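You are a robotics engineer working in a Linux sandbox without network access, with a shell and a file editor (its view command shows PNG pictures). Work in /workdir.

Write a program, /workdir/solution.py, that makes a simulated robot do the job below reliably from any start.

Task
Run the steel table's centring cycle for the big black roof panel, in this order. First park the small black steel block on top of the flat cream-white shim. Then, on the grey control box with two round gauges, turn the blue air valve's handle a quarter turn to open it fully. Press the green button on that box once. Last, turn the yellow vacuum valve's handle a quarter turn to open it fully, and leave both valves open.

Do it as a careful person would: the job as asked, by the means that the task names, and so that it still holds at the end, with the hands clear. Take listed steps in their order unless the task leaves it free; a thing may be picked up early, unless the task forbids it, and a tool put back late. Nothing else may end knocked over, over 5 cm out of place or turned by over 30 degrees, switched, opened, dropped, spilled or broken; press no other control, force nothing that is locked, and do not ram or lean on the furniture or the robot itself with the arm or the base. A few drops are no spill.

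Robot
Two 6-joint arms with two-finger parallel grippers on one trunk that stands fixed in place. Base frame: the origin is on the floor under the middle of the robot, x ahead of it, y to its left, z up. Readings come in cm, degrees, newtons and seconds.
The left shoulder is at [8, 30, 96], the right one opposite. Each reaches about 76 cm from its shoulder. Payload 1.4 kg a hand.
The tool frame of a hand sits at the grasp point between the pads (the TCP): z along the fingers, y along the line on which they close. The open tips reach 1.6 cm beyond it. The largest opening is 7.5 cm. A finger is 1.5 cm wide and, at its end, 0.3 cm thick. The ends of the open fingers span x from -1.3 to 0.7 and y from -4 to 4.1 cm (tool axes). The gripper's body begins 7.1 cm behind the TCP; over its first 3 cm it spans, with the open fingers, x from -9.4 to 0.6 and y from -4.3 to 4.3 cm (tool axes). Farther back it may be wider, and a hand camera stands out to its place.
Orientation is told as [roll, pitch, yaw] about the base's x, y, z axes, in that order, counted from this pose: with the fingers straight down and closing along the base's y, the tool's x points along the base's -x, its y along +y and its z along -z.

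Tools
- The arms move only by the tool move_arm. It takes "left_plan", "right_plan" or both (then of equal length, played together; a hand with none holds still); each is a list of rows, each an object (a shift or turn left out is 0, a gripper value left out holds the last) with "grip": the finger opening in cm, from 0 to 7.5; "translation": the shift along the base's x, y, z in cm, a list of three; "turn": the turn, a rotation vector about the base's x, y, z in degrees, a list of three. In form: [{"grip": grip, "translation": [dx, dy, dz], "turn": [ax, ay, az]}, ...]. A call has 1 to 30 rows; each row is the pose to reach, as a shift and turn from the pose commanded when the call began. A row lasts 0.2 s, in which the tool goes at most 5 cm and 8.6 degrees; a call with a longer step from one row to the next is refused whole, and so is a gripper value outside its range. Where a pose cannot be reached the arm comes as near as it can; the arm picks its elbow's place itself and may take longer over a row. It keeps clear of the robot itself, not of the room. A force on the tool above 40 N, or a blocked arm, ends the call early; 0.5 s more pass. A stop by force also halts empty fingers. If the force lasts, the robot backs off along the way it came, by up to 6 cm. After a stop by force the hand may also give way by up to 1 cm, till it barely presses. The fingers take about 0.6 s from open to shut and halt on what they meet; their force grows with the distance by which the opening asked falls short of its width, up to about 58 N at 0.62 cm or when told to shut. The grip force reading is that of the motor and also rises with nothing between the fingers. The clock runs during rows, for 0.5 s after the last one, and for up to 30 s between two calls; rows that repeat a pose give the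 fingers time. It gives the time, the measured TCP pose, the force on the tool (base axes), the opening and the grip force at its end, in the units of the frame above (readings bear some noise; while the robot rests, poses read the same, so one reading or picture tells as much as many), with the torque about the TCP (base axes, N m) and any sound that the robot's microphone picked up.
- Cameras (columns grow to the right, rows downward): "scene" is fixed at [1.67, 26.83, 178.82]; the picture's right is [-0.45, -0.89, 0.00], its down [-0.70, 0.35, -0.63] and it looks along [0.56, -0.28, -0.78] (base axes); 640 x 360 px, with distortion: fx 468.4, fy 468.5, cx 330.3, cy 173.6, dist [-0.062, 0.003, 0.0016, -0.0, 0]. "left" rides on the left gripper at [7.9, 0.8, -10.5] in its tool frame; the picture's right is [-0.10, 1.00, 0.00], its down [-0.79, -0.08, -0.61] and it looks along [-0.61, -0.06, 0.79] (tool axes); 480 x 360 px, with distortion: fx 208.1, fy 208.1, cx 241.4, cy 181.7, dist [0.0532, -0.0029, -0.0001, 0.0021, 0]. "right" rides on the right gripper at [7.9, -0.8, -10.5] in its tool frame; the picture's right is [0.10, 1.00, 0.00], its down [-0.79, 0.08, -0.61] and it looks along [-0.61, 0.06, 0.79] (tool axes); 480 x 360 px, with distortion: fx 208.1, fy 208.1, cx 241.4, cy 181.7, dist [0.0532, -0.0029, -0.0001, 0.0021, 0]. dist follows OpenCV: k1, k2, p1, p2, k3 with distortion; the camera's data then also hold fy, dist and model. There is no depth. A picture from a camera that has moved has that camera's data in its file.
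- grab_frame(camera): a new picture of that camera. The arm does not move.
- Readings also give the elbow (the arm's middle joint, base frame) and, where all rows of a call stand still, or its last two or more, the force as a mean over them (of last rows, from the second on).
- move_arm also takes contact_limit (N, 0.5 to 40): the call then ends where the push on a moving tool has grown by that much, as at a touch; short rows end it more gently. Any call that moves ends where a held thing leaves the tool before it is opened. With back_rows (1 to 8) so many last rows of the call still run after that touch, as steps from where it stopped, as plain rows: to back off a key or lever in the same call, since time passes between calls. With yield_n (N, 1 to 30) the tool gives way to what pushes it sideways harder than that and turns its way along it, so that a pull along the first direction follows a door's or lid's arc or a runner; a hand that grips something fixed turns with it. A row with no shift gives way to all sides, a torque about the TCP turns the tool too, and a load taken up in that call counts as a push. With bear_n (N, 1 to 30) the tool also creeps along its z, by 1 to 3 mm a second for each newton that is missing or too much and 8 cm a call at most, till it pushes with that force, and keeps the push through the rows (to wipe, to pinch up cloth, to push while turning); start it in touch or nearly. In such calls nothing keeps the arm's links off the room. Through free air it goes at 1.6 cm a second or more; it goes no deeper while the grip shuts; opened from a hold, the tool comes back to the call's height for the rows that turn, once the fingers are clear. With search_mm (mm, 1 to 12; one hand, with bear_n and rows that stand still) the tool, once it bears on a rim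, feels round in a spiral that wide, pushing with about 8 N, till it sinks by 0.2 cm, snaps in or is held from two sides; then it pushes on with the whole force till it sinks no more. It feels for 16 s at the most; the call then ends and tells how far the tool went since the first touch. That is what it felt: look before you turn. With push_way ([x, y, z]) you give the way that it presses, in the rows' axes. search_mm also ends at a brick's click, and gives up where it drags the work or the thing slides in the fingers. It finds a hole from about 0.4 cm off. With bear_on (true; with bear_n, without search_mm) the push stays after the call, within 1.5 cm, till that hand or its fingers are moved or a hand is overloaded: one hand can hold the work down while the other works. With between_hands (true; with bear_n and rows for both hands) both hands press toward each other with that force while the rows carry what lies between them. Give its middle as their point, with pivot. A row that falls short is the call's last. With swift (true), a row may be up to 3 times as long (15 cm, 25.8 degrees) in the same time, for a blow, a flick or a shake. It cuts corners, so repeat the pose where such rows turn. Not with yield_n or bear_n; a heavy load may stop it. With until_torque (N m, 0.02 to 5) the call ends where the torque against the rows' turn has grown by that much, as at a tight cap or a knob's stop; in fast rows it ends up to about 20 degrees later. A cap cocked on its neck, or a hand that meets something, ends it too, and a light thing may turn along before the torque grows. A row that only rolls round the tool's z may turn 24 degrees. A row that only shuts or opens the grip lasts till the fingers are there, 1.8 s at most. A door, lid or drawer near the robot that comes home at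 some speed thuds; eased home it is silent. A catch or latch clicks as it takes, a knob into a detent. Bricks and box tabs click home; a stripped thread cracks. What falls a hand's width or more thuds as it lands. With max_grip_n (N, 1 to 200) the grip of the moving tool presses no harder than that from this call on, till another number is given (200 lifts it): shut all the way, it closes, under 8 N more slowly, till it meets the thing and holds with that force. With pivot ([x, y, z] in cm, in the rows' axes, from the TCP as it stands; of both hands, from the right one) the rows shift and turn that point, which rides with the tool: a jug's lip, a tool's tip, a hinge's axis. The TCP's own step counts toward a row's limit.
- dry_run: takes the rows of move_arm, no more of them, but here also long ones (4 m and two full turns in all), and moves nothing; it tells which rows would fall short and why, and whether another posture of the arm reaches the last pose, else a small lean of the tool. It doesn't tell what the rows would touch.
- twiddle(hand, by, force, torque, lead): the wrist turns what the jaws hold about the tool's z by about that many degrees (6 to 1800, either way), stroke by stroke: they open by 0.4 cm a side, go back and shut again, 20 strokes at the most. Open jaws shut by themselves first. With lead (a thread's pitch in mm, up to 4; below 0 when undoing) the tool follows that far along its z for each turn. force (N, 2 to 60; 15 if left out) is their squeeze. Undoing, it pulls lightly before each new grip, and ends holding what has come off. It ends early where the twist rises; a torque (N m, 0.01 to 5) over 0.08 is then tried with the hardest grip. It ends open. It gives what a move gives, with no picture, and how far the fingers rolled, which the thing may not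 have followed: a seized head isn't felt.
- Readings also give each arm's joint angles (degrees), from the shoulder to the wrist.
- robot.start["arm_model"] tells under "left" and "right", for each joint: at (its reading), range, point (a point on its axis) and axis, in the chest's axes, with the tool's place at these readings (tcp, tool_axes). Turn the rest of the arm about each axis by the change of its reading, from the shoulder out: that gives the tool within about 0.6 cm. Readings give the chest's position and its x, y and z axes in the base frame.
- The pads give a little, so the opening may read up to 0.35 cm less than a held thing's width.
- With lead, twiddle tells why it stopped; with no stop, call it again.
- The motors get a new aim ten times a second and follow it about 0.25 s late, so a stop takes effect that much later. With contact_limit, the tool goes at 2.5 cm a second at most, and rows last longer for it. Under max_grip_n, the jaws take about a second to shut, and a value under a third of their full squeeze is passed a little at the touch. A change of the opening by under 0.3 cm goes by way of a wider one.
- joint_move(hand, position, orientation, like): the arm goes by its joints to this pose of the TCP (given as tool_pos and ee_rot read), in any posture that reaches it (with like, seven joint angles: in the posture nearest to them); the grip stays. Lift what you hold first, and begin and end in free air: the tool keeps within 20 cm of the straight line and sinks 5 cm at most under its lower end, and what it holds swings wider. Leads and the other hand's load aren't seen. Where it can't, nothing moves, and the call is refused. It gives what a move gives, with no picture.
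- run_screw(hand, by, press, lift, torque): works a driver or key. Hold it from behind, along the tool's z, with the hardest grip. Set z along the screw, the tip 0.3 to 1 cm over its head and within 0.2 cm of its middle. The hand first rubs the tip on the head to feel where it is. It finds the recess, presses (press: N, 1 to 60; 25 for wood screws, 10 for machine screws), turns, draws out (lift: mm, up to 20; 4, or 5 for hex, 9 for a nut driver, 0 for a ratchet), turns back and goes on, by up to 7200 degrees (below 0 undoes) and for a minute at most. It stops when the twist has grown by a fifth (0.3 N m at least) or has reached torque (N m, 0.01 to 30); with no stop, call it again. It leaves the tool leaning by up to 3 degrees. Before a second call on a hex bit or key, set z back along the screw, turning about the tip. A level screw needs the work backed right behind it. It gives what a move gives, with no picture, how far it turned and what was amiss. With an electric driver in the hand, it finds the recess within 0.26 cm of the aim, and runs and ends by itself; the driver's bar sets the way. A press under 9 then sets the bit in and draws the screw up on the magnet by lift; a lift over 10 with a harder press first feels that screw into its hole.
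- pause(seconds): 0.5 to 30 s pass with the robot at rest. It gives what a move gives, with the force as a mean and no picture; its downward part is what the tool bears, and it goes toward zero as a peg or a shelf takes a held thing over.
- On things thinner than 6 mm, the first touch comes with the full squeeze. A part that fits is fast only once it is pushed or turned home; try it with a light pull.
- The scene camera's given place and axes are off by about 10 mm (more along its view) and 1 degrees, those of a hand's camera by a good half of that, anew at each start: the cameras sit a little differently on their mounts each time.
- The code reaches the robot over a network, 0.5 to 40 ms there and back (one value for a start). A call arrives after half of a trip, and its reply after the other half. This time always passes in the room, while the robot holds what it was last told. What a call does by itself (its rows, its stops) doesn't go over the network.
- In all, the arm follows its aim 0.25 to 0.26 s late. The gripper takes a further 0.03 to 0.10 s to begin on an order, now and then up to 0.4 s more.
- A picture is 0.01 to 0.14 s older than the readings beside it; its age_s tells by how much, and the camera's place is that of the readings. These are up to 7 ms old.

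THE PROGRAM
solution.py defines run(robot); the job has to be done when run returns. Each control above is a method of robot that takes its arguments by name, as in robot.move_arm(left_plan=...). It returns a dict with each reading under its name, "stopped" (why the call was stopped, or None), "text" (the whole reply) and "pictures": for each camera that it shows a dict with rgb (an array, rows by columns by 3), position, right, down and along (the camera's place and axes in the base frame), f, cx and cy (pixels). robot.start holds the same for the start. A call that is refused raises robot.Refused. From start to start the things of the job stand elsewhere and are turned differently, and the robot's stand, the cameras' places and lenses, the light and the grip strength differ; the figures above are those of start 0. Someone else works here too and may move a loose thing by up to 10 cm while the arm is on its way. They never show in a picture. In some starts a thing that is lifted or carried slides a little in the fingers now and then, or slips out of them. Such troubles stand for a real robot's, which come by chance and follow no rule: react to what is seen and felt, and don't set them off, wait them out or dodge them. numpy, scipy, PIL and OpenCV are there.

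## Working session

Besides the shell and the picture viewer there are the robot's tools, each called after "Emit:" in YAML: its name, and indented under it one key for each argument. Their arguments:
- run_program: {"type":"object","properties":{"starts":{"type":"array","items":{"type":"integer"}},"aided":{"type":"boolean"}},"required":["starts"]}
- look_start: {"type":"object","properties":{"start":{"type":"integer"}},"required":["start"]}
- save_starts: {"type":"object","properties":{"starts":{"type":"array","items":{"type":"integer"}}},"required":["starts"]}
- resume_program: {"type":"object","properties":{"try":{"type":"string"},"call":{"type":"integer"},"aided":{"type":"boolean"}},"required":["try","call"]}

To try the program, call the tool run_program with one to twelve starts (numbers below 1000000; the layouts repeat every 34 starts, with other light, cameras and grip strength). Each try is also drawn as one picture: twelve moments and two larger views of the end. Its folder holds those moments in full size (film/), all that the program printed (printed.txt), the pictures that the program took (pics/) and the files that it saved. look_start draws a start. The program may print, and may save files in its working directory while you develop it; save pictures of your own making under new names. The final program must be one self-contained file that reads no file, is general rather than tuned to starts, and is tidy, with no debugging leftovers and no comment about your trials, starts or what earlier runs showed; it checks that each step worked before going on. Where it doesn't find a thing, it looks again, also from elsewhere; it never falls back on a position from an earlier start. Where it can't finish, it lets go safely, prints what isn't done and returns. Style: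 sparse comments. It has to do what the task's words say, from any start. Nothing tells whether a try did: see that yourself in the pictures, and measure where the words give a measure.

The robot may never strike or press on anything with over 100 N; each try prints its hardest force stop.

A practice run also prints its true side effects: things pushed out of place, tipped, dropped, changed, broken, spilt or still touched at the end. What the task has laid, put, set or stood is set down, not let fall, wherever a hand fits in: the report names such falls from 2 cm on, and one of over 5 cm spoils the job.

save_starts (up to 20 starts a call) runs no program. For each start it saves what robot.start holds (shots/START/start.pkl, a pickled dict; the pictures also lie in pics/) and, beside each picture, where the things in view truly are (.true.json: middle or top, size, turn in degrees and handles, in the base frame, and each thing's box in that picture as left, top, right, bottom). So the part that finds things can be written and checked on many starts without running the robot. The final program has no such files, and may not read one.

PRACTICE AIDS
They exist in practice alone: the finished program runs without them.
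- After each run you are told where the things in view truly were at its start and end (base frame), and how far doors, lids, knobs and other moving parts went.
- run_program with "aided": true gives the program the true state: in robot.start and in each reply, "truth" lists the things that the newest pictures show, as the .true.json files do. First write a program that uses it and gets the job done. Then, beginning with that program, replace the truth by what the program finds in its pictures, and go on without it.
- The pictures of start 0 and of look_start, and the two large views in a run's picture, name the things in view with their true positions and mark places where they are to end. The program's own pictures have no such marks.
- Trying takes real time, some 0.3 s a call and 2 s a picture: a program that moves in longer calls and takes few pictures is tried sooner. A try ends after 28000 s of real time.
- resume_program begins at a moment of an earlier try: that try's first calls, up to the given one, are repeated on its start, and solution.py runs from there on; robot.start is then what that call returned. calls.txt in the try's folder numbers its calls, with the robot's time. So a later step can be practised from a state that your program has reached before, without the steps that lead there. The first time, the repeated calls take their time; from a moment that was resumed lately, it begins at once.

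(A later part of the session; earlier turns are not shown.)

```bash
cd /workdir && cat src/f_job.py; cat dev/spy.py; cat dev/build.sh; cat dev/tr.sh
```

```text
# The job. Loose things are remembered in the box's frame, which every camera can see.

SURE, LIKELY = 0.55, 0.42
CARRY_HEIGHT = 3.3
PARKED_WITHIN = np.array([1.2, 0.85])
BOX_MIDDLE = np.array([-4.0, -4.5, 8.0])


class Job:
    def __init__(self, robot):
        self.robot = robot
        self.arms = [Arm(robot, side) for side in ("left", "right")]
        self.poses, self.clutter = {}, []
        self.angles = np.zeros(2)
        self.carrier = None

    def use(self, arm):
        for other in self.arms:
            if other is not arm and other is not self.carrier:
                other.withdraw()
        return arm

    def by_distance(self, point):
        return sorted(self.arms, key=lambda arm: span(arm.box.outer(point) - arm.base))

    def scene(self):
        """A new scene view and the box's pose in it, or None."""
        view = View(self.robot.grab_frame(camera="scene")["pictures"]["scene"])
        found = find_box(view)
        if found:
            view.lean, view.lean_doubt, view.height_doubt = found.lean, 0.2, 0.3
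            return view, found.pose

    # Finding things

    def box_views(self):
        yield View(self.robot.start["pictures"]["scene"])
        yield View(self.robot.grab_frame(camera="scene")["pictures"]["scene"])
        for way, arm in itertools.product((0, -35, 35), self.arms):
            yield self.use(arm).overlook(arm.base + 56 * towards(way), height=26)

    def locate_box(self):
        for arm in self.arms:
            arm.go(arm.rest_stance(), grip=WIDE_OPEN)
        found = next(filter(None, map(find_box, self.box_views())), None)
        if not found:
            raise Trouble("the control box was not found")
        for arm in self.arms:
            arm.box = Pose(np.r_[found.pose.place[:2], TABLE + 0.5], found.pose.yaw)

    def learn_box(self, arm):
        """Ties an arm's readings to the box, which also tells how its hand truly leans."""
        for back, height in ((20, 22), (14, 27), (28, 20)):
            if not arm.knows_box:
                view = self.use(arm).overlook(arm.box.outer(BOX_MIDDLE), back, height)
                found = fit_box(view, arm.box, self.angles, (1.5, 0.7), slide=50)
                if found.support.mean() > 0.45:
                    arm.adopt(found)

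    def table_views(self):
        spots = [(-3, -34, 0), (-3, -22, 0), (-3, -50, 0)]
        for k, (spot, (back, height)) in enumerate(itertools.product(spots, ((18, 22), (10, 24)))):
            for arm in self.by_distance(spot)[:1 + (k > 0)]:
                if arm is not self.carrier and span(arm.box.outer(spot) - arm.base) < 72:
                    self.learn_box(arm)
                    yield self.use(arm).overlook(arm.box.outer(spot), back, height), arm.box
            if k % 2 == 0:
                self.use(None)
                yield from filter(None, [self.scene()])

    def survey(self, *things):
        """Looks from one place after another till each thing is seen well, or fairly well more than once."""
        seen = {thing.name: [] for thing in things}
        for view, box in self.table_views():
            self.note_clutter(view, box)
            for thing in things:
                if thing.name in seen:
                    sightings = seen[thing.name]
                    for found in search_table(view, thing, box):
                        pose = box.inner_pose(found.pose)
                        backing = sum(max(support - 0.3, 0) for other, support in sightings if span(other.place - pose.place) < 2.5)
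                        sightings.append((pose, found.support))
                        if found.support > LIKELY and found.support + backing > SURE:
                            self.poses[thing.name] = pose._replace(place=pose.place * [1, 1, 0])
                            del seen[thing.name]
                            break
            if not seen:
                return
        raise Trouble(" and ".join(seen) + " not found")

    def note_clutter(self, view, box):
        """Remembers brass parts on the table, to keep the fingers off them."""
        places = [box.inner(place) for place, area in view.patches("yellow", 0.22, box.place[2] + 0.9) if 0.5 < area < 9]
        places = [p for p in places if np.all(p[:2] > FREE_TABLE[0]) and np.all(p[:2] < FREE_TABLE[1] - [0, 3])]
        if places:
            self.clutter = [Obstacle(place, 1.5, 1.7) for place in places]

    def sight(self, arm, thing, view):
        """Updates a thing's pose from a view, also if it has been moved; says whether it was seen."""
        known = arm.box.outer_pose(self.poses[thing.name])
        found = sight_near(view, thing, known.place, known.yaw, reach=2.5)
        if found.support < SURE:
            found = max([found] + search_table(view, thing, arm.box, known.place), key=lambda fit: fit.support)
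        if found.support < LIKELY:
            return False
        yaw = known.yaw + wrapped(found.pose.yaw - known.yaw, 180)
        self.poses[thing.name] = arm.box.inner_pose(Pose(found.pose.place, yaw))
        return True

    def pose_for(self, arm, thing):
        return arm.box.outer_pose(self.poses[thing.name])

    # Block onto shim

    def shim_top(self):
        shim = self.poses[SHIM.name]
        return shim._replace(place=shim.place + UP * SHIM.size[2])

    def relay_spot(self):
        """A free place on the table that both arms reach well."""
        taken = [self.poses[SHIM.name].place] + [obstacle.place for obstacle in self.clutter]
        spots = [np.array([x, y, 0.0]) for x in range(-10, 6, 2) for y in range(-60, -21, 2)]
        spot = min(spots, key=lambda spot: max(span(arm.box.outer(spot) - arm.base) for arm in self.arms)
                   + 4 * sum(max(9 - span(spot - place), 0) for place in taken))
        return Pose(spot, 0.0)

    def plan(self):
        """The arm, hold and heading for the next pick, and whether that arm can go on to the shim."""
        block, shim = self.poses[BLOCK.name], self.poses[SHIM.name]
        around = self.clutter + [Obstacle(shim.place, 2.3, SHIM.size[2])] * int(span(block.place - shim.place) > 3)
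        options = []
        for arm, (hold, cost) in itertools.product(self.arms, list(holds())):
            picking, heading = best_pick(arm, hold, arm.box.outer_pose(block), around)
            if picking < HOPELESS:
                direct = best_place(arm, hold, arm.box.outer_pose(self.shim_top()), self.clutter)[0]
                options.append((cost + picking + direct, arm, hold, heading, True))
                relay = self.relay_spot()
                if direct > 5 and span(relay.place - block.place) > 4:
                    placing = best_place(arm, hold, arm.box.outer_pose(relay), around, 0)[0]
                    options.append((cost + picking + placing + 7, arm, hold, heading, False))
        best = min(options, key=lambda option: option[0], default=[HOPELESS])
        if best[0] >= HOPELESS:
            raise Trouble("the block or the shim is out of reach")
        return best[1:]

    def pick(self, arm, hold, heading):
        """Grips the block; returns the hold, or None if the block was not as planned."""
        planned = self.pose_for(arm, BLOCK)
        opening = room_for(hold._replace(yaw=(hold.yaw + wrapped(-heading - hold.yaw, 180) / 2)))

        def grasp():
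            block = self.pose_for(arm, BLOCK)
            return holding(hold, block.place, block.yaw + heading)

        self.use(arm).travel(arm.above(grasp(), 7, 2), WIDE_OPEN)
        view = arm.look()
        self.note_clutter(view, arm.box)
        if not self.sight(arm, BLOCK, view):
            self.survey(BLOCK)
            return None
        first = self.pose_for(arm, BLOCK)
        if span(first.place - planned.place) > 2.5 or abs(first.yaw - planned.yaw) > 12:
            return None
        arm.go(arm.above(grasp(), 3.5), grip=opening, pace=1.2, dwell=1)
        if not self.sight(arm, BLOCK, arm.look()):
            return None
        second = self.pose_for(arm, BLOCK)
        if span(second.place - first.place) > 1.5 or abs(second.yaw - first.yaw) > 10:
            return None
        self.poses[BLOCK.name] = arm.box.inner_pose(Pose((first.place + second.place) / 2, (first.yaw + second.yaw) / 2))
        arm.settle(arm.above(grasp(), 3.5).tcp, 0.3, 1.5, 1.5)
        arm.shift_to(grasp(), pace=0.6)
        arm.settle(grasp().tcp, 0.25, 0.6, 0.35)
        if arm.tcp[2] > grasp().tcp[2] + 0.8:
            return None
        self.carrier = arm
        arm.move(arm.aim, grip=0, dwell=3)
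        foot = arm.true_axes.T @ (self.pose_for(arm, BLOCK).place - arm.tcp)
        hold = self.check_hold(arm, hold._replace(foot=foot * [1, 0, 1]), arm.look())
        self.note_level(arm, arm.tcp + arm.true_axes @ hold.foot)
        return hold

    def note_level(self, arm, foot):
        """The gripped block's foot tells how high the table lies in the arm's readings."""
        shim = self.poses[SHIM.name]
        if span(arm.box.inner(foot) - shim.place) > 4:
            arm.box = arm.box._replace(place=np.r_[arm.box.place[:2], foot[2]])
        self.poses[SHIM.name] = shim._replace(place=shim.place * [1, 1, 0])

    def holds_block(self, arm):
        return 2.3 < arm.opening < 5.2

    def check_hold(self, arm, hold, view):
        """Measures how the block sits in the fingers now, and hides it in the view."""
        if not self.holds_block(arm):
            raise Trouble("the block is not in the fingers")
        held = copy.copy(view)
        held.lean_doubt, held.height_doubt = 3.0, 1.0
        found = sight_near(held, BLOCK, arm.tcp + arm.true_axes @ hold.foot, arm.heading + hold.yaw, tries=0)
        foot = (turn(found.lean) @ view.tool).T @ (found.pose.place - view.pivot)
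        if found.support > 0.3 and np.linalg.norm(foot - hold.foot) < 2:
            hold = hold._replace(foot=foot * [1, 0, 1])
        block = Pose(arm.tcp + arm.true_axes @ hold.foot, arm.heading + hold.yaw)
        view.hide(view.project(block.outer(corners(BLOCK) * 1.05)))
        return hold

    def hover(self, arm, hold, stance):
        """Carries the block to a stance, and returns the hold and the view there."""
        arm.shift_to(stance, pace=1.2)
        arm.settle(stance.tcp, 0.8, 0.6, 0.6)
        view = arm.look()
        return self.check_hold(arm, hold, view), view

    def carry(self, arm, hold, direct):
        """Takes the block low over the table and sets it on the shim, else on a place between the arms."""
        lifted = arm.above(Stance(arm.tcp, arm.heading, hold.tilt), CARRY_HEIGHT - arm.box.inner(arm.tcp + arm.true_axes @ hold.foot)[2])
        arm.go(arm.above(lifted, 0.8), pace=0.8)
        arm.settle(lifted.tcp, 2.0, 0.6, 1.0)
        for _ in range(5):
            target = arm.box.outer_pose(self.shim_top() if direct else self.relay_spot())
            cost, heading, extra = best_place(arm, hold, target, self.clutter, float(direct))
            if cost >= HOPELESS:
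                if not direct:
                    break
                direct = False
                continue
            heading += target.yaw
            over = arm.above(holding(hold, target.place, heading, extra), CARRY_HEIGHT - 0.3 * direct)
            hold, view = self.hover(arm, hold, over)
            if direct and not self.sight(arm, SHIM, view):
                hold, view = self.hover(arm, hold, over._replace(tcp=over.tcp - 9 * towards(arm.box.yaw)))
                if not self.sight(arm, SHIM, view):
                    self.survey(SHIM)
                hold, view = self.hover(arm, hold, over)
            goal = arm.box.outer(self.shim_top().place) if direct else target.place
            if span(goal - target.place) < 1.8:
                self.set_down(arm, holding(hold, goal, heading, extra), room_for(hold))
                self.poses[BLOCK.name] = arm.box.inner_pose(Pose(goal, heading + hold.yaw))
                return direct
        raise Trouble("no place to set the block down")

    def set_down(self, arm, stance, opening):
        """The last move drops the allowance for the load, so the hand stays put as the block's weight leaves it."""
        low = stance._replace(tcp=stance.tcp + 0.7 * UP)
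        arm.settle(np.r_[low.tcp[:2], arm.tcp[2]], 0.6, 1, 1)
        arm.shift_to(low, pace=0.4)
        arm.settle(low.tcp, 0.2, 2.0, 0.4)
        if not self.holds_block(arm):
            raise Trouble("the block is not in the fingers")
        arm.go(stance._replace(tcp=stance.tcp - 0.9 * UP), pace=0.3)
        while arm.aim[2] - arm.tcp[2] > -0.5 and arm.aim[2] > stance.tcp[2] - 3:
            arm.move(arm.aim - 0.5 * UP, pace=0.3)
        self.let_go(arm, opening)
        arm.go(arm.above(stance, 4), pace=0.8)
        arm.go(arm.above(stance, 7, 2), grip=WIDE_OPEN, pace=1.5, dwell=1)

    def let_go(self, arm, opening):
        arm.move(arm.aim + 0.4 * UP, grip=opening, dwell=3)
        self.carrier = None

    def recover(self):
        """Empties the hand without letting the block fall."""
        arm = self.carrier
        if arm:
            if self.holds_block(arm):
                tilt = np.degrees(np.arccos(-arm.true_axes[2, 2]))
                tips = (arm.tcp + arm.true_axes @ TIP - arm.box.place)[2]
                arm.go(Stance(arm.tcp - (tips + 0.3) * UP, arm.heading, tilt), pace=0.4)
            self.let_go(arm, min(max(arm.opening + 1.5, 4.5), WIDE_OPEN))
        for arm in self.arms:
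            arm.rise()

    def miss_on_shim(self, arm):
        """How far from the shim's middle the block is seen to stand, as a share of what is allowed."""
        view = arm.look()
        if not self.sight(arm, BLOCK, view):
            self.survey(BLOCK)
        block, shim = self.pose_for(arm, BLOCK), self.pose_for(arm, SHIM)
        view.hide(view.project(block.outer(corners(BLOCK) * 1.03)))
        under = sight_near(view, SHIM, shim.place, shim.yaw, reach=0.8, tries=0)
        if under.support > LIKELY:
            shim = Pose((shim.place + under.pose.place) / 2, shim.yaw)
        elif self.sight(arm, SHIM, view):
            shim = self.pose_for(arm, SHIM)
        return span(shim.inner(block.place)[:2] / PARKED_WITHIN)

    def park_block(self):
        self.survey(BLOCK, SHIM)
        trouble, placings = "the block would not stay on the shim", 0
        for _ in range(12):
            arm, hold, heading, direct = self.plan()
            if not arm.knows_box:
                self.learn_box(arm)
                arm, hold, heading, direct = self.plan()
            try:
                hold = self.pick(arm, hold, heading)
                if hold and self.carry(arm, hold, direct):
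                    if self.miss_on_shim(arm) < min(1 + 0.2 * placings, 1.4):
                        return
                    placings += 1
            except Trouble as error:
                trouble = error
                self.recover()
                self.survey(BLOCK, SHIM)
        raise Trouble(trouble)

    # The control box

    def box_arm(self):
        arm = self.by_distance(BOX_MIDDLE)[0]
        self.learn_box(arm)
        return self.use(arm)

    def sight_box(self, arm):
        view = arm.look()
        view.lean_doubt = 1.0
        found = fit_box(view, arm.box, self.angles, (0.8, 0.2))
        if np.sort(found.support)[-3:].mean() < 0.5:
            return None
        arm.adopt(found)
        self.angles = np.where(found.support[:2] > 0.45, found.angles, self.angles)
        return found

    def read_handle(self, arm, valve):
        for back, height in ((9, 8), (5, 11), (14, 12)):
            middle = arm.box.outer(BOX_MIDDLE)
            arm.travel(arm.above(Stance(middle, arm.way_to(middle), 38), height, back), 0)
            found = self.sight_box(arm)
            if found and found.support[valve.index] > 0.45:
                return self.angles[valve.index]
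        raise Trouble(f"the {valve.name} cannot be seen")

    def push_handle(self, arm, valve):
        """Sweeps the shut fingers round the valve till the handle meets its stop."""
        cost, heading, tilt = best_push(arm, valve)
        if cost >= HOPELESS:
            raise Trouble(f"the {valve.name} is out of reach")

        def at(angle, height=PUSH_HEIGHT):
            return pushing(arm, valve, angle, height, heading, tilt)

        def swept():
            edge = arm.box.inner(arm.tcp + hand_axes(heading, tilt) @ FRONT_EDGE) - [0, valve.y, 0]
            return bearing(-edge)

        handle = Pose(np.array([0, valve.y, 0]), self.angles[valve.index])
        solid = np.array([[-5.4, -0.7, 0], [1.0, 0.7, 9.8]])
        first = handle.yaw - next((a for a in range(35, 70, 5) if gap_to(
            handle.inner(hand_points(arm, at(handle.yaw - a), 0)), solid) > 0.9), 70)
        arm.travel(arm.above(at(first), 4.2), 0)
        self.sight_box(arm)
        arm.settle(arm.above(at(first), 4.2).tcp, 0.4, 2, 2)
        arm.shift_to(at(first), pace=0.8)
        arm.settle(at(first).tcp, 0.35, 0.6, 0.5)
        stalls, angle = 0, swept()
        for _ in range(35):
            ahead = at(angle + (13 if angle < 62 else 9))
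            ahead.tcp[2] = arm.tcp[2] + 0.7 * (ahead.tcp[2] - arm.tcp[2])
            arm.shift_to(ahead, pace=0.5)
            gain, angle = swept() - angle, swept()
            stalls = stalls + 1 if gain < 2 and angle > 65 else 0
            if stalls == 2 or angle > 100 or np.linalg.norm(arm.aim - arm.tcp) > 9:
                break
        self.angles[valve.index] = min(angle + 10, 90)
        arm.go(at(angle - 22), pace=0.8)
        arm.go(arm.above(at(angle - 22), 4.5), pace=1.5)
        return stalls == 2

    def open_valve(self, valve):
        arm = self.box_arm()
        self.read_handle(arm, valve)
        for _ in range(4):
            try:
                at_stop = self.push_handle(arm, valve)
            except Trouble:
                at_stop = False
            if self.read_handle(arm, valve) > (85 if at_stop else 88):
                return
        raise Trouble(f"the {valve.name} stands at {self.angles[valve.index]:.0f} degrees")

    def press_button(self):
        arm = self.box_arm()
        heading = arm.way_to(arm.box.outer(GREEN_BUTTON))

        def at(rise, tilt):
            return Stance(arm.box.outer(GREEN_BUTTON) + rise * UP - hand_axes(heading, tilt) @ TIP, heading, tilt)

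        tilt = min(range(25, 51, 5), key=lambda tilt: reach_cost(arm, at(3, tilt)) + 0.02 * tilt)
        for attempt in range(3):
            arm.travel(arm.above(at(0, tilt), 3.5), 0)
            self.sight_box(arm)
            arm.shift_to(at(1.2, tilt), pace=0.8)
            self.sight_box(arm)
            arm.settle(np.r_[at(0, tilt).tcp[:2], arm.tcp[2]], 0.2, 1, 1)
            arm.sounds = ""
            arm.move(np.r_[arm.aim[:2], at(-2.2 - 0.6 * attempt, tilt).tcp[2]], pace=0.6, dwell=1)
            arm.go(arm.above(at(0, tilt), 4), pace=1.5)
            if "click" in arm.sounds:
                self.robot.pause(seconds=4)
                return
        raise Trouble("the green button did not click")


def run(robot):
    job = Job(robot)
    steps = [("find the control box", job.locate_box),
             ("park the block on the shim", job.park_block),
             ("open the air valve", lambda: job.open_valve(AIR)),
             ("press the green button", job.press_button),
             ("open the vacuum valve", lambda: job.open_valve(VACUUM))]
    for k, (_, step) in enumerate(steps):
        try:
            step()
        except (Trouble, robot.Refused) as error:
            print(f"Not done ({error}): " + "; ".join(name for name, _ in steps[k:]))
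            break
    else:
        print("Done: the block is on the shim, the green button was pressed and both valves are open.")
    try:
        job.recover()
        job.use(None)
    except (Trouble, robot.Refused) as error:
        print(f"The hands could not be withdrawn: {error}")


import pickle as _pickle, time as _time, traceback as _tb
_LOG=[];_TXT=[];_SEEN=[];_TRUTH={}
def _say(*a): _TXT.append(' '.join(str(x) for x in a))
class _Spy:
    def __init__(s, robot):
        s._r = robot; s.start = robot.start; s.Refused = robot.Refused; _LOG.append(('start', {}, robot.start))
    def __getattr__(s, name):
        def call(**kw):
            r = getattr(s._r, name)(**kw)
            _LOG.append((name, kw, dict(r)))
            for t in r.get('truth',[]):
                k=t['name']+str(t.get('pivot','')) if 'needle' in t['name'] else t['name']
                val=t['now'] if 'now' in t else (t['centre'],t['yaw'],t.get('tilt'))
                if _TRUTH.get(k)!=val: _say('      TRUTH',k,val);_TRUTH[k]=val
            return r
        return call
def _wrap(cls,name,show):
    f=getattr(cls,name)
    def g(self,*a,**k):
        if cls is Job: _say('>',name,*[getattr(x,'side',None) or getattr(x,'name','') for x in a])
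        try: r=f(self,*a,**k)
        except Trouble as e: _say('! ',name,e);raise
        if show: _say(show(self,r,*a))
        return r
    setattr(cls,name,g)
_wrap(Arm,'move',lambda s,r,*a:f"   #{len(_LOG)-1} {s.side[0]} t{s.reply['clock']:.0f} pos{s.tcp} lag{s.aim-s.tcp} rot{turn_vector(s.aim_axes@s.axes.T).round(1)} sl{s.posture(s.aim,s.aim_axes).slack:.1f} o{s.opening} F{s.reply[s.side+'_force']} {s.reply.get('heard') or ''}")
for _n in 'survey pick carry set_down recover push_handle press_button'.split(): _wrap(Job,_n,lambda s,r,*a,_n=_n:f'< {_n} {r}')
_wrap(Job,'plan',lambda s,r:f'< plan {r[0].side} {r[1:]} clutter {[o.place for o in s.clutter]}')
_wrap(Job,'check_hold',lambda s,r,*a:f'< hold {a[1].foot} -> {r.foot}')
_wrap(Job,'miss_on_shim',lambda s,r,*a:f"< miss {r:.2f} {s.poses['shim'].inner(s.poses['block'].place)}")
def _see(name):
    f=globals()[name]
    def g(view,*a,**k):
        r=f(view,*a,**k)
        v=copy.copy(view);v.channels=v.tints=v.grey=None;v.hidden=view.hidden.copy()
        _SEEN.append((name,len(_LOG)-1,dict(v.__dict__),[tuple(x) if isinstance(x,Pose) else getattr(x,'name',x) for x in a],k,(tuple(r.pose),r.lean,r.angles,r.support)))
        _say('     see',len(_SEEN)-1,getattr(a[0],'name','box'),r.pose.place,f'{r.pose.yaw:.1f}','lean',r.lean,r.angles,np.round(r.support,2))
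        return r
    globals()[name]=g
_see('sight_near');_see('fit_box')
_run = run
def run(robot):
    np.set_printoptions(precision=2, suppress=True, linewidth=250, legacy='1.25')
    try:
        _run(_Spy(robot))
    except Exception:
        print(_tb.format_exc()[-900:])
    finally:
        _pickle.dump((_LOG,_SEEN), open('log.pkl', 'wb'));open('trace.txt','w').write('\n'.join(_TXT)+'\n')
cd /workdir; cat src/[a-z]_*.py > solution.py; [ "$1" = clean ] || cat dev/spy.py >> solution.py; python3 -c "import ast;ast.parse(open('solution.py').read())"
sed -e 's/  */ /g; s/\[ /[/g; s/ F\[[^]]*\]//' /workdir/runs/$1*/trace.txt | cut -c1-${2:-170}
```

```bash
cd /workdir && sh dev/build.sh && python3 -c "import solution" && ls runs
```

```text
002_start1
004_start0
005_start0
006_start0
006_start3
006_start9
007_start0
008_start0
009_start10
009_start13
009_start27
009_start28
009_start30
009_start31
```

Emit:
run_program:
  starts: [10,13,27,30,28,31]
  aided: true

```text
start 10: the program ran to its end; ended at 99 s after 35 calls; force stops 0; side effects: none; picture: runs/011_start10/film.png
truly, at the start (base frame, cm): setting block middle [61.6, -16.0, 91.2], turned -161.0 degrees; nylon shim middle [62.5, 8.7, 90.4], turned 72.0 degrees; air valve middle [63.6, 28.5, 98.7], turned to 0.0 degrees (shut 0.0, open 90.0); green centre button middle [54.5, 30.0, 96.9], slid to -0.0 (shut 0.0, open 0.4); vacuum valve middle [63.6, 19.0, 98.7], turned to 0.0 degrees (shut 0.0, open 90.0); red release button middle [54.5, 25.0, 96.9], slid to -0.0 (shut 0.0, open 0.4); white feed button middle [54.5, 20.0, 96.9], slid to -0.0 (shut 0.0, open 0.4); brass air union middle [67.0, -11.0, 90.9], turned 0.0 degrees
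truly, at the end (base frame, cm): setting block middle [54.6, -0.6, 91.2], turned -149.0 degrees; nylon shim middle [62.5, 8.7, 90.4], turned 72.0 degrees; air valve middle [63.6, 28.5, 98.7], turned to 0.0 degrees (shut 0.0, open 90.0); green centre button middle [54.5, 30.0, 96.9], slid to -0.0 (shut 0.0, open 0.4); vacuum valve middle [63.6, 19.0, 98.7], turned to 0.0 degrees (shut 0.0, open 90.0); red release button middle [54.5, 25.0, 96.9], slid to -0.0 (shut 0.0, open 0.4); white feed button middle [54.5, 20.0, 96.9], slid to -0.0 (shut 0.0, open 0.4); brass air union middle [67.0, -11.0, 90.9], turned 0.0 degrees
truly, parts that move: air valve turns from 0 (shut) to 90 (open) degrees: 0 at the start, 0 to 0 on the way, 0 at the end; green centre button slides from 0 (shut) to 4 (open) mm: -0 at the start, -0 to -0 on the way, -0 at the end; vacuum valve turns from 0 (shut) to 90 (open) degrees: 0 at the start, 0 to 0 on the way, 0 at the end; red release button slides from 0 (shut) to 4 (open) mm: -0 at the start, -0 to -0 on the way, -0 at the end; white feed button slides from 0 (shut) to 4 (open) mm: -0 at the start, -0 to -0 on the way, -0 at the end; centring pusher slides from 0 (shut) to 45 (open) mm: 0 at the start, 0 to 0 on the way, 0 at the end
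Not done (the block or the shim is out of reach): park the block on the shim; open the air valve; press the green button; open the vacuum valve

start 13: the program ran to its end; ended at 104 s after 35 calls; force stops 0; side effects: none; picture: runs/011_start13/film.png
truly, at the start (base frame, cm): setting block middle [66.5, -16.0, 91.2], turned 0.0 degrees; nylon shim middle [68.5, -6.6, 90.4], turned 145.0 degrees; air valve middle [63.6, 28.5, 98.7], turned to 0.0 degrees (shut 0.0, open 90.0); green centre button middle [54.5, 30.0, 96.9], slid to -0.0 (shut 0.0, open 0.4); vacuum valve middle [63.6, 19.0, 98.7], turned to 0.0 degrees (shut 0.0, open 90.0); red release button middle [54.5, 25.0, 96.9], slid to -0.0 (shut 0.0, open 0.4); white feed button middle [54.5, 20.0, 96.9], slid to -0.0 (shut 0.0, open 0.4); brass air union middle [67.0, -20.3, 90.9], turned 0.0 degrees; gauge needle middle [72.4, 29.6, 98.0], turned to 0.0 degrees (shut 0.0, open 270.0); gauge needle middle [72.4, 18.6, 98.0], turned to 0.0 degrees (shut 0.0, open 270.0)
truly, at the end (base frame, cm): setting block middle [69.1, -6.0, 92.0], turned 15.0 degrees; nylon shim middle [69.3, -6.4, 90.4], turned 144.0 degrees; air valve middle [63.6, 28.5, 98.7], turned to 0.0 degrees (shut 0.0, open 90.0); green centre button middle [54.5, 30.0, 96.9], slid to -0.0 (shut 0.0, open 0.4); vacuum valve middle [63.6, 19.0, 98.7], turned to 0.0 degrees (shut 0.0, open 90.0); red release button middle [54.5, 25.0, 96.9], slid to -0.0 (shut 0.0, open 0.4); white feed button middle [54.5, 20.0, 96.9], slid to -0.0 (shut 0.0, open 0.4); brass air union middle [67.0, -20.3, 90.9], turned 0.0 degrees; gauge needle middle [72.4, 29.6, 98.0], turned to 0.0 degrees (shut 0.0, open 270.0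); gauge needle middle [72.4, 18.6, 98.0], turned to 0.0 degrees (shut 0.0, open 270.0)
truly, parts that move: air valve turns from 0 (shut) to 90 (open) degrees: 0 at the start, 0 to 0 on the way, 0 at the end; green centre button slides from 0 (shut) to 4 (open) mm: -0 at the start, -0 to -0 on the way, -0 at the end; vacuum valve turns from 0 (shut) to 90 (open) degrees: 0 at the start, 0 to 0 on the way, 0 at the end; red release button slides from 0 (shut) to 4 (open) mm: -0 at the start, -0 to -0 on the way, -0 at the end; white feed button slides from 0 (shut) to 4 (open) mm: -0 at the start, -0 to -0 on the way, -0 at the end; gauge needle turns from 0 (shut) to 270 (open) degrees: 0 at the start, 0 to 0 on the way, 0 at the end; gauge needle turns from 0 (shut) to 270 (open) degrees: 0 at the start, 0 to 0 on the way, 0 at the end; centring pusher slides from 0 (shut) to 45 (open) mm: 0 at the start, 0 to 0 on the way, 0 at the end
Not done (the block or the shim is out of reach): park the block on the shim; open the air valve; press the green button; open the vacuum valve

start 27: the program ran to its end; ended at 172 s after 92 calls; force stops 0; side effects: none; picture: runs/011_start27/film.png
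truly, at the start (base frame, cm): setting block middle [64.0, -18.0, 91.2], turned -101.0 degrees; nylon shim middle [63.6, 3.4, 90.4], turned -14.0 degrees; air valve middle [58.6, 23.5, 98.7], turned to 0.0 degrees (shut 0.0, open 90.0); green centre button middle [49.5, 25.0, 96.9], slid to -0.0 (shut 0.0, open 0.4); vacuum valve middle [58.6, 14.0, 98.7], turned to 0.0 degrees (shut 0.0, open 90.0); red release button middle [49.5, 20.0, 96.9], slid to -0.0 (shut 0.0, open 0.4); white feed button middle [49.5, 15.0, 96.9], slid to -0.0 (shut 0.0, open 0.4); centring pusher middle [79.7, -32.3, 94.3], slid to 0.0 (shut 0.0, open 4.5); brass air union middle [78.2, -8.0, 90.9], turned 0.0 degrees
truly, at the end (base frame, cm): setting block middle [64.0, 3.8, 92.0], turned -63.0 degrees; nylon shim middle [63.7, 3.4, 90.4], turned -14.0 degrees; air valve middle [60.5, 21.6, 98.7], turned to 90.0 degrees (shut 0.0, open 90.0); green centre button middle [49.5, 25.0, 96.9], slid to -0.0 (shut 0.0, open 0.4); vacuum valve middle [60.5, 12.1, 98.7], turned to 90.0 degrees (shut 0.0, open 90.0); red release button middle [49.5, 20.0, 96.9], slid to -0.0 (shut 0.0, open 0.4); white feed button middle [49.5, 15.0, 96.9], slid to -0.0 (shut 0.0, open 0.4); gauge needle middle [67.7, 23.2, 98.0], turned to 247.5 degrees (shut 0.0, open 270.0)
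truly, parts that move: air valve turns from 0 (shut) to 90 (open) degrees: 0 at the start, 0 to 90 on the way, 90 at the end; green centre button slides from 0 (shut) to 4 (open) mm: -0 at the start, -0 to 4 on the way, -0 at the end; vacuum valve turns from 0 (shut) to 90 (open) degrees: 0 at the start, 0 to 90 on the way, 90 at the end; red release button slides from 0 (shut) to 4 (open) mm: -0 at the start, -0 to -0 on the way, -0 at the end; white feed button slides from 0 (shut) to 4 (open) mm: -0 at the start, -0 to -0 on the way, -0 at the end; centring pusher slides from 0 (shut) to 45 (open) mm: 0 at the start, 0 to 0 on the way, 0 at the end; gauge needle turns from 0 (shut) to 270 (open) degrees: 0 at the start, 0 to 180 on the way, 180 at the end; gauge needle turns from 0 (shut) to 270 (open) degrees: 0 at the start, 0 to 247.5 on the way, 247.5 at the end
Done: the block is on the shim, the green button was pressed and both valves are open.

start 30: the program ran to its end; ended at 41 s after 12 calls; force stops 0; side effects: none; picture: runs/011_start30/film.png
truly, at the start (base frame, cm): setting block middle [65.6, 0.1, 91.2], turned 176.0 degrees; nylon shim middle [57.5, 0.4, 90.4], turned -97.0 degrees; air valve middle [63.6, 23.5, 98.7], turned to 0.0 degrees (shut 0.0, open 90.0); green centre button middle [54.5, 25.0, 96.9], slid to -0.0 (shut 0.0, open 0.4); vacuum valve middle [63.6, 14.0, 98.7], turned to 0.0 degrees (shut 0.0, open 90.0); red release button middle [54.5, 20.0, 96.9], slid to -0.0 (shut 0.0, open 0.4); white feed button middle [54.5, 15.0, 96.9], slid to -0.0 (shut 0.0, open 0.4); brass air union middle [63.3, -8.0, 90.9], turned 0.0 degrees
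truly, at the end (base frame, cm): setting block middle [65.6, 0.1, 91.2], turned 176.0 degrees; nylon shim middle [57.5, 0.4, 90.4], turned -97.0 degrees; air valve middle [63.6, 23.5, 98.7], turned to 0.0 degrees (shut 0.0, open 90.0); green centre button middle [54.5, 25.0, 96.9], slid to -0.0 (shut 0.0, open 0.4); vacuum valve middle [63.6, 14.0, 98.7], turned to 0.0 degrees (shut 0.0, open 90.0); red release button middle [54.5, 20.0, 96.9], slid to -0.0 (shut 0.0, open 0.4); white feed button middle [54.5, 15.0, 96.9], slid to -0.0 (shut 0.0, open 0.4); brass air union middle [63.3, -8.0, 90.9], turned 0.0 degrees
truly, parts that move: air valve turns from 0 (shut) to 90 (open) degrees: 0 at the start, 0 to 0 on the way, 0 at the end; green centre button slides from 0 (shut) to 4 (open) mm: -0 at the start, -0 to -0 on the way, -0 at the end; vacuum valve turns from 0 (shut) to 90 (open) degrees: 0 at the start, 0 to 0 on the way, 0 at the end; red release button slides from 0 (shut) to 4 (open) mm: -0 at the start, -0 to -0 on the way, -0 at the end; white feed button slides from 0 (shut) to 4 (open) mm: -0 at the start, -0 to -0 on the way, -0 at the end; centring pusher slides from 0 (shut) to 45 (open) mm: 0 at the start, 0 to 0 on the way, 0 at the end
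Not done (the block or the shim is out of reach): park the block on the shim; open the air valve; press the green button; open the vacuum valve

start 28: the program ran to its end; ended at 186 s after 99 calls; force stops 0; side effects: none; picture: runs/011_start28/film.png
truly, at the start (base frame, cm): setting block middle [35.2, -50.2, 91.2], turned -176.0 degrees; nylon shim middle [51.5, -38.5, 90.4], turned -160.0 degrees; air valve middle [65.2, -17.8, 98.7], turned to 0.0 degrees (shut 0.0, open 90.0); green centre button middle [59.8, -10.3, 96.9], slid to -0.0 (shut 0.0, open 0.4); vacuum valve middle [58.4, -24.5, 98.7], turned to 0.0 degrees (shut 0.0, open 90.0); brass air union middle [40.0, -47.7, 90.9], turned -45.0 degrees; centring pusher middle [40.6, -72.1, 94.3], slid to 0.0 (shut 0.0, open 4.5)
truly, at the end (base frame, cm): setting block middle [51.4, -38.5, 92.0], turned -161.0 degrees; nylon shim middle [51.7, -38.6, 90.4], turned -160.0 degrees; air valve middle [65.2, -20.4, 98.7], turned to 90.0 degrees (shut 0.0, open 90.0); green centre button middle [59.8, -10.3, 96.9], slid to -0.0 (shut 0.0, open 0.4); vacuum valve middle [58.4, -27.1, 98.7], turned to 90.0 degrees (shut 0.0, open 90.0); brass air union middle [40.0, -47.7, 90.9], turned -45.0 degrees; white feed button middle [52.7, -17.3, 96.9], slid to -0.0 (shut 0.0, open 0.4); red release button middle [56.2, -13.8, 96.9], slid to -0.0 (shut 0.0, open 0.4); gauge needle middle [71.3, -24.4, 98.0], turned to 247.5 degrees (shut 0.0, open 270.0)
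truly, parts that move: air valve turns from 0 (shut) to 90 (open) degrees: 0 at the start, 0 to 90 on the way, 90 at the end; green centre button slides from 0 (shut) to 4 (open) mm: -0 at the start, -0 to 4 on the way, -0 at the end; vacuum valve turns from 0 (shut) to 90 (open) degrees: 0 at the start, 0 to 90 on the way, 90 at the end; centring pusher slides from 0 (shut) to 45 (open) mm: 0 at the start, 0 to 0 on the way, 0 at the end; white feed button slides from 0 (shut) to 4 (open) mm: -0 at the start, -0 to -0 on the way, -0 at the end; red release button slides from 0 (shut) to 4 (open) mm: -0 at the start, -0 to -0 on the way, -0 at the end; gauge needle turns from 0 (shut) to 270 (open) degrees: 0 at the start, 0 to 247.5 on the way, 247.5 at the end; gauge needle turns from 0 (shut) to 270 (open) degrees: 0 at the start, 0 to 180 on the way, 180 at the end
Done: the block is on the shim, the green button was pressed and both valves are open.

start 31: the program ran to its end; ended at 177 s after 99 calls; force stops 0; side effects: none; picture: runs/011_start31/film.png
truly, at the start (base frame, cm): setting block middle [46.2, -39.1, 91.2], turned -133.0 degrees; nylon shim middle [52.9, -42.3, 90.4], turned -49.0 degrees; air valve middle [65.2, -17.8, 98.7], turned to 0.0 degrees (shut 0.0, open 90.0); green centre button middle [59.8, -10.3, 96.9], slid to -0.0 (shut 0.0, open 0.4); vacuum valve middle [58.4, -24.5, 98.7], turned to 0.0 degrees (shut 0.0, open 90.0); centring pusher middle [40.6, -72.1, 94.3], slid to 0.0 (shut 0.0, open 4.5); brass air union middle [57.2, -54.3, 90.9], turned -45.0 degrees
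truly, at the end (base frame, cm): setting block middle [52.9, -42.4, 92.0], turned -71.0 degrees; nylon shim middle [53.0, -42.2, 90.4], turned -49.0 degrees; air valve middle [65.2, -20.4, 98.7], turned to 90.0 degrees (shut 0.0, open 90.0); green centre button middle [59.8, -10.3, 96.9], slid to -0.0 (shut 0.0, open 0.4); vacuum valve middle [58.4, -27.1, 98.7], turned to 90.0 degrees (shut 0.0, open 90.0); white feed button middle [52.7, -17.3, 96.9], slid to -0.0 (shut 0.0, open 0.4); red release button middle [56.2, -13.8, 96.9], slid to -0.0 (shut 0.0, open 0.4); brass air union middle [57.2, -54.3, 90.9], turned -45.0 degrees
truly, parts that move: air valve turns from 0 (shut) to 90 (open) degrees: 0 at the start, 0 to 90 on the way, 90 at the end; green centre button slides from 0 (shut) to 4 (open) mm: -0 at the start, -0 to 4 on the way, -0 at the end; vacuum valve turns from 0 (shut) to 90 (open) degrees: 0 at the start, 0 to 90 on the way, 90 at the end; centring pusher slides from 0 (shut) to 45 (open) mm: 0 at the start, 0 to 0 on the way, 0 at the end; white feed button slides from 0 (shut) to 4 (open) mm: -0 at the start, -0 to -0 on the way, -0 at the end; red release button slides from 0 (shut) to 4 (open) mm: -0 at the start, -0 to -0 on the way, -0 at the end; gauge needle turns from 0 (shut) to 270 (open) degrees: 0 at the start, 0 to 180 on the way, 180 at the end; gauge needle turns from 0 (shut) to 270 (open) degrees: 0 at the start, 0 to 180 on the way, 180 at the end
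Done: the block is on the shim, the green button was pressed and both valves are open.
```

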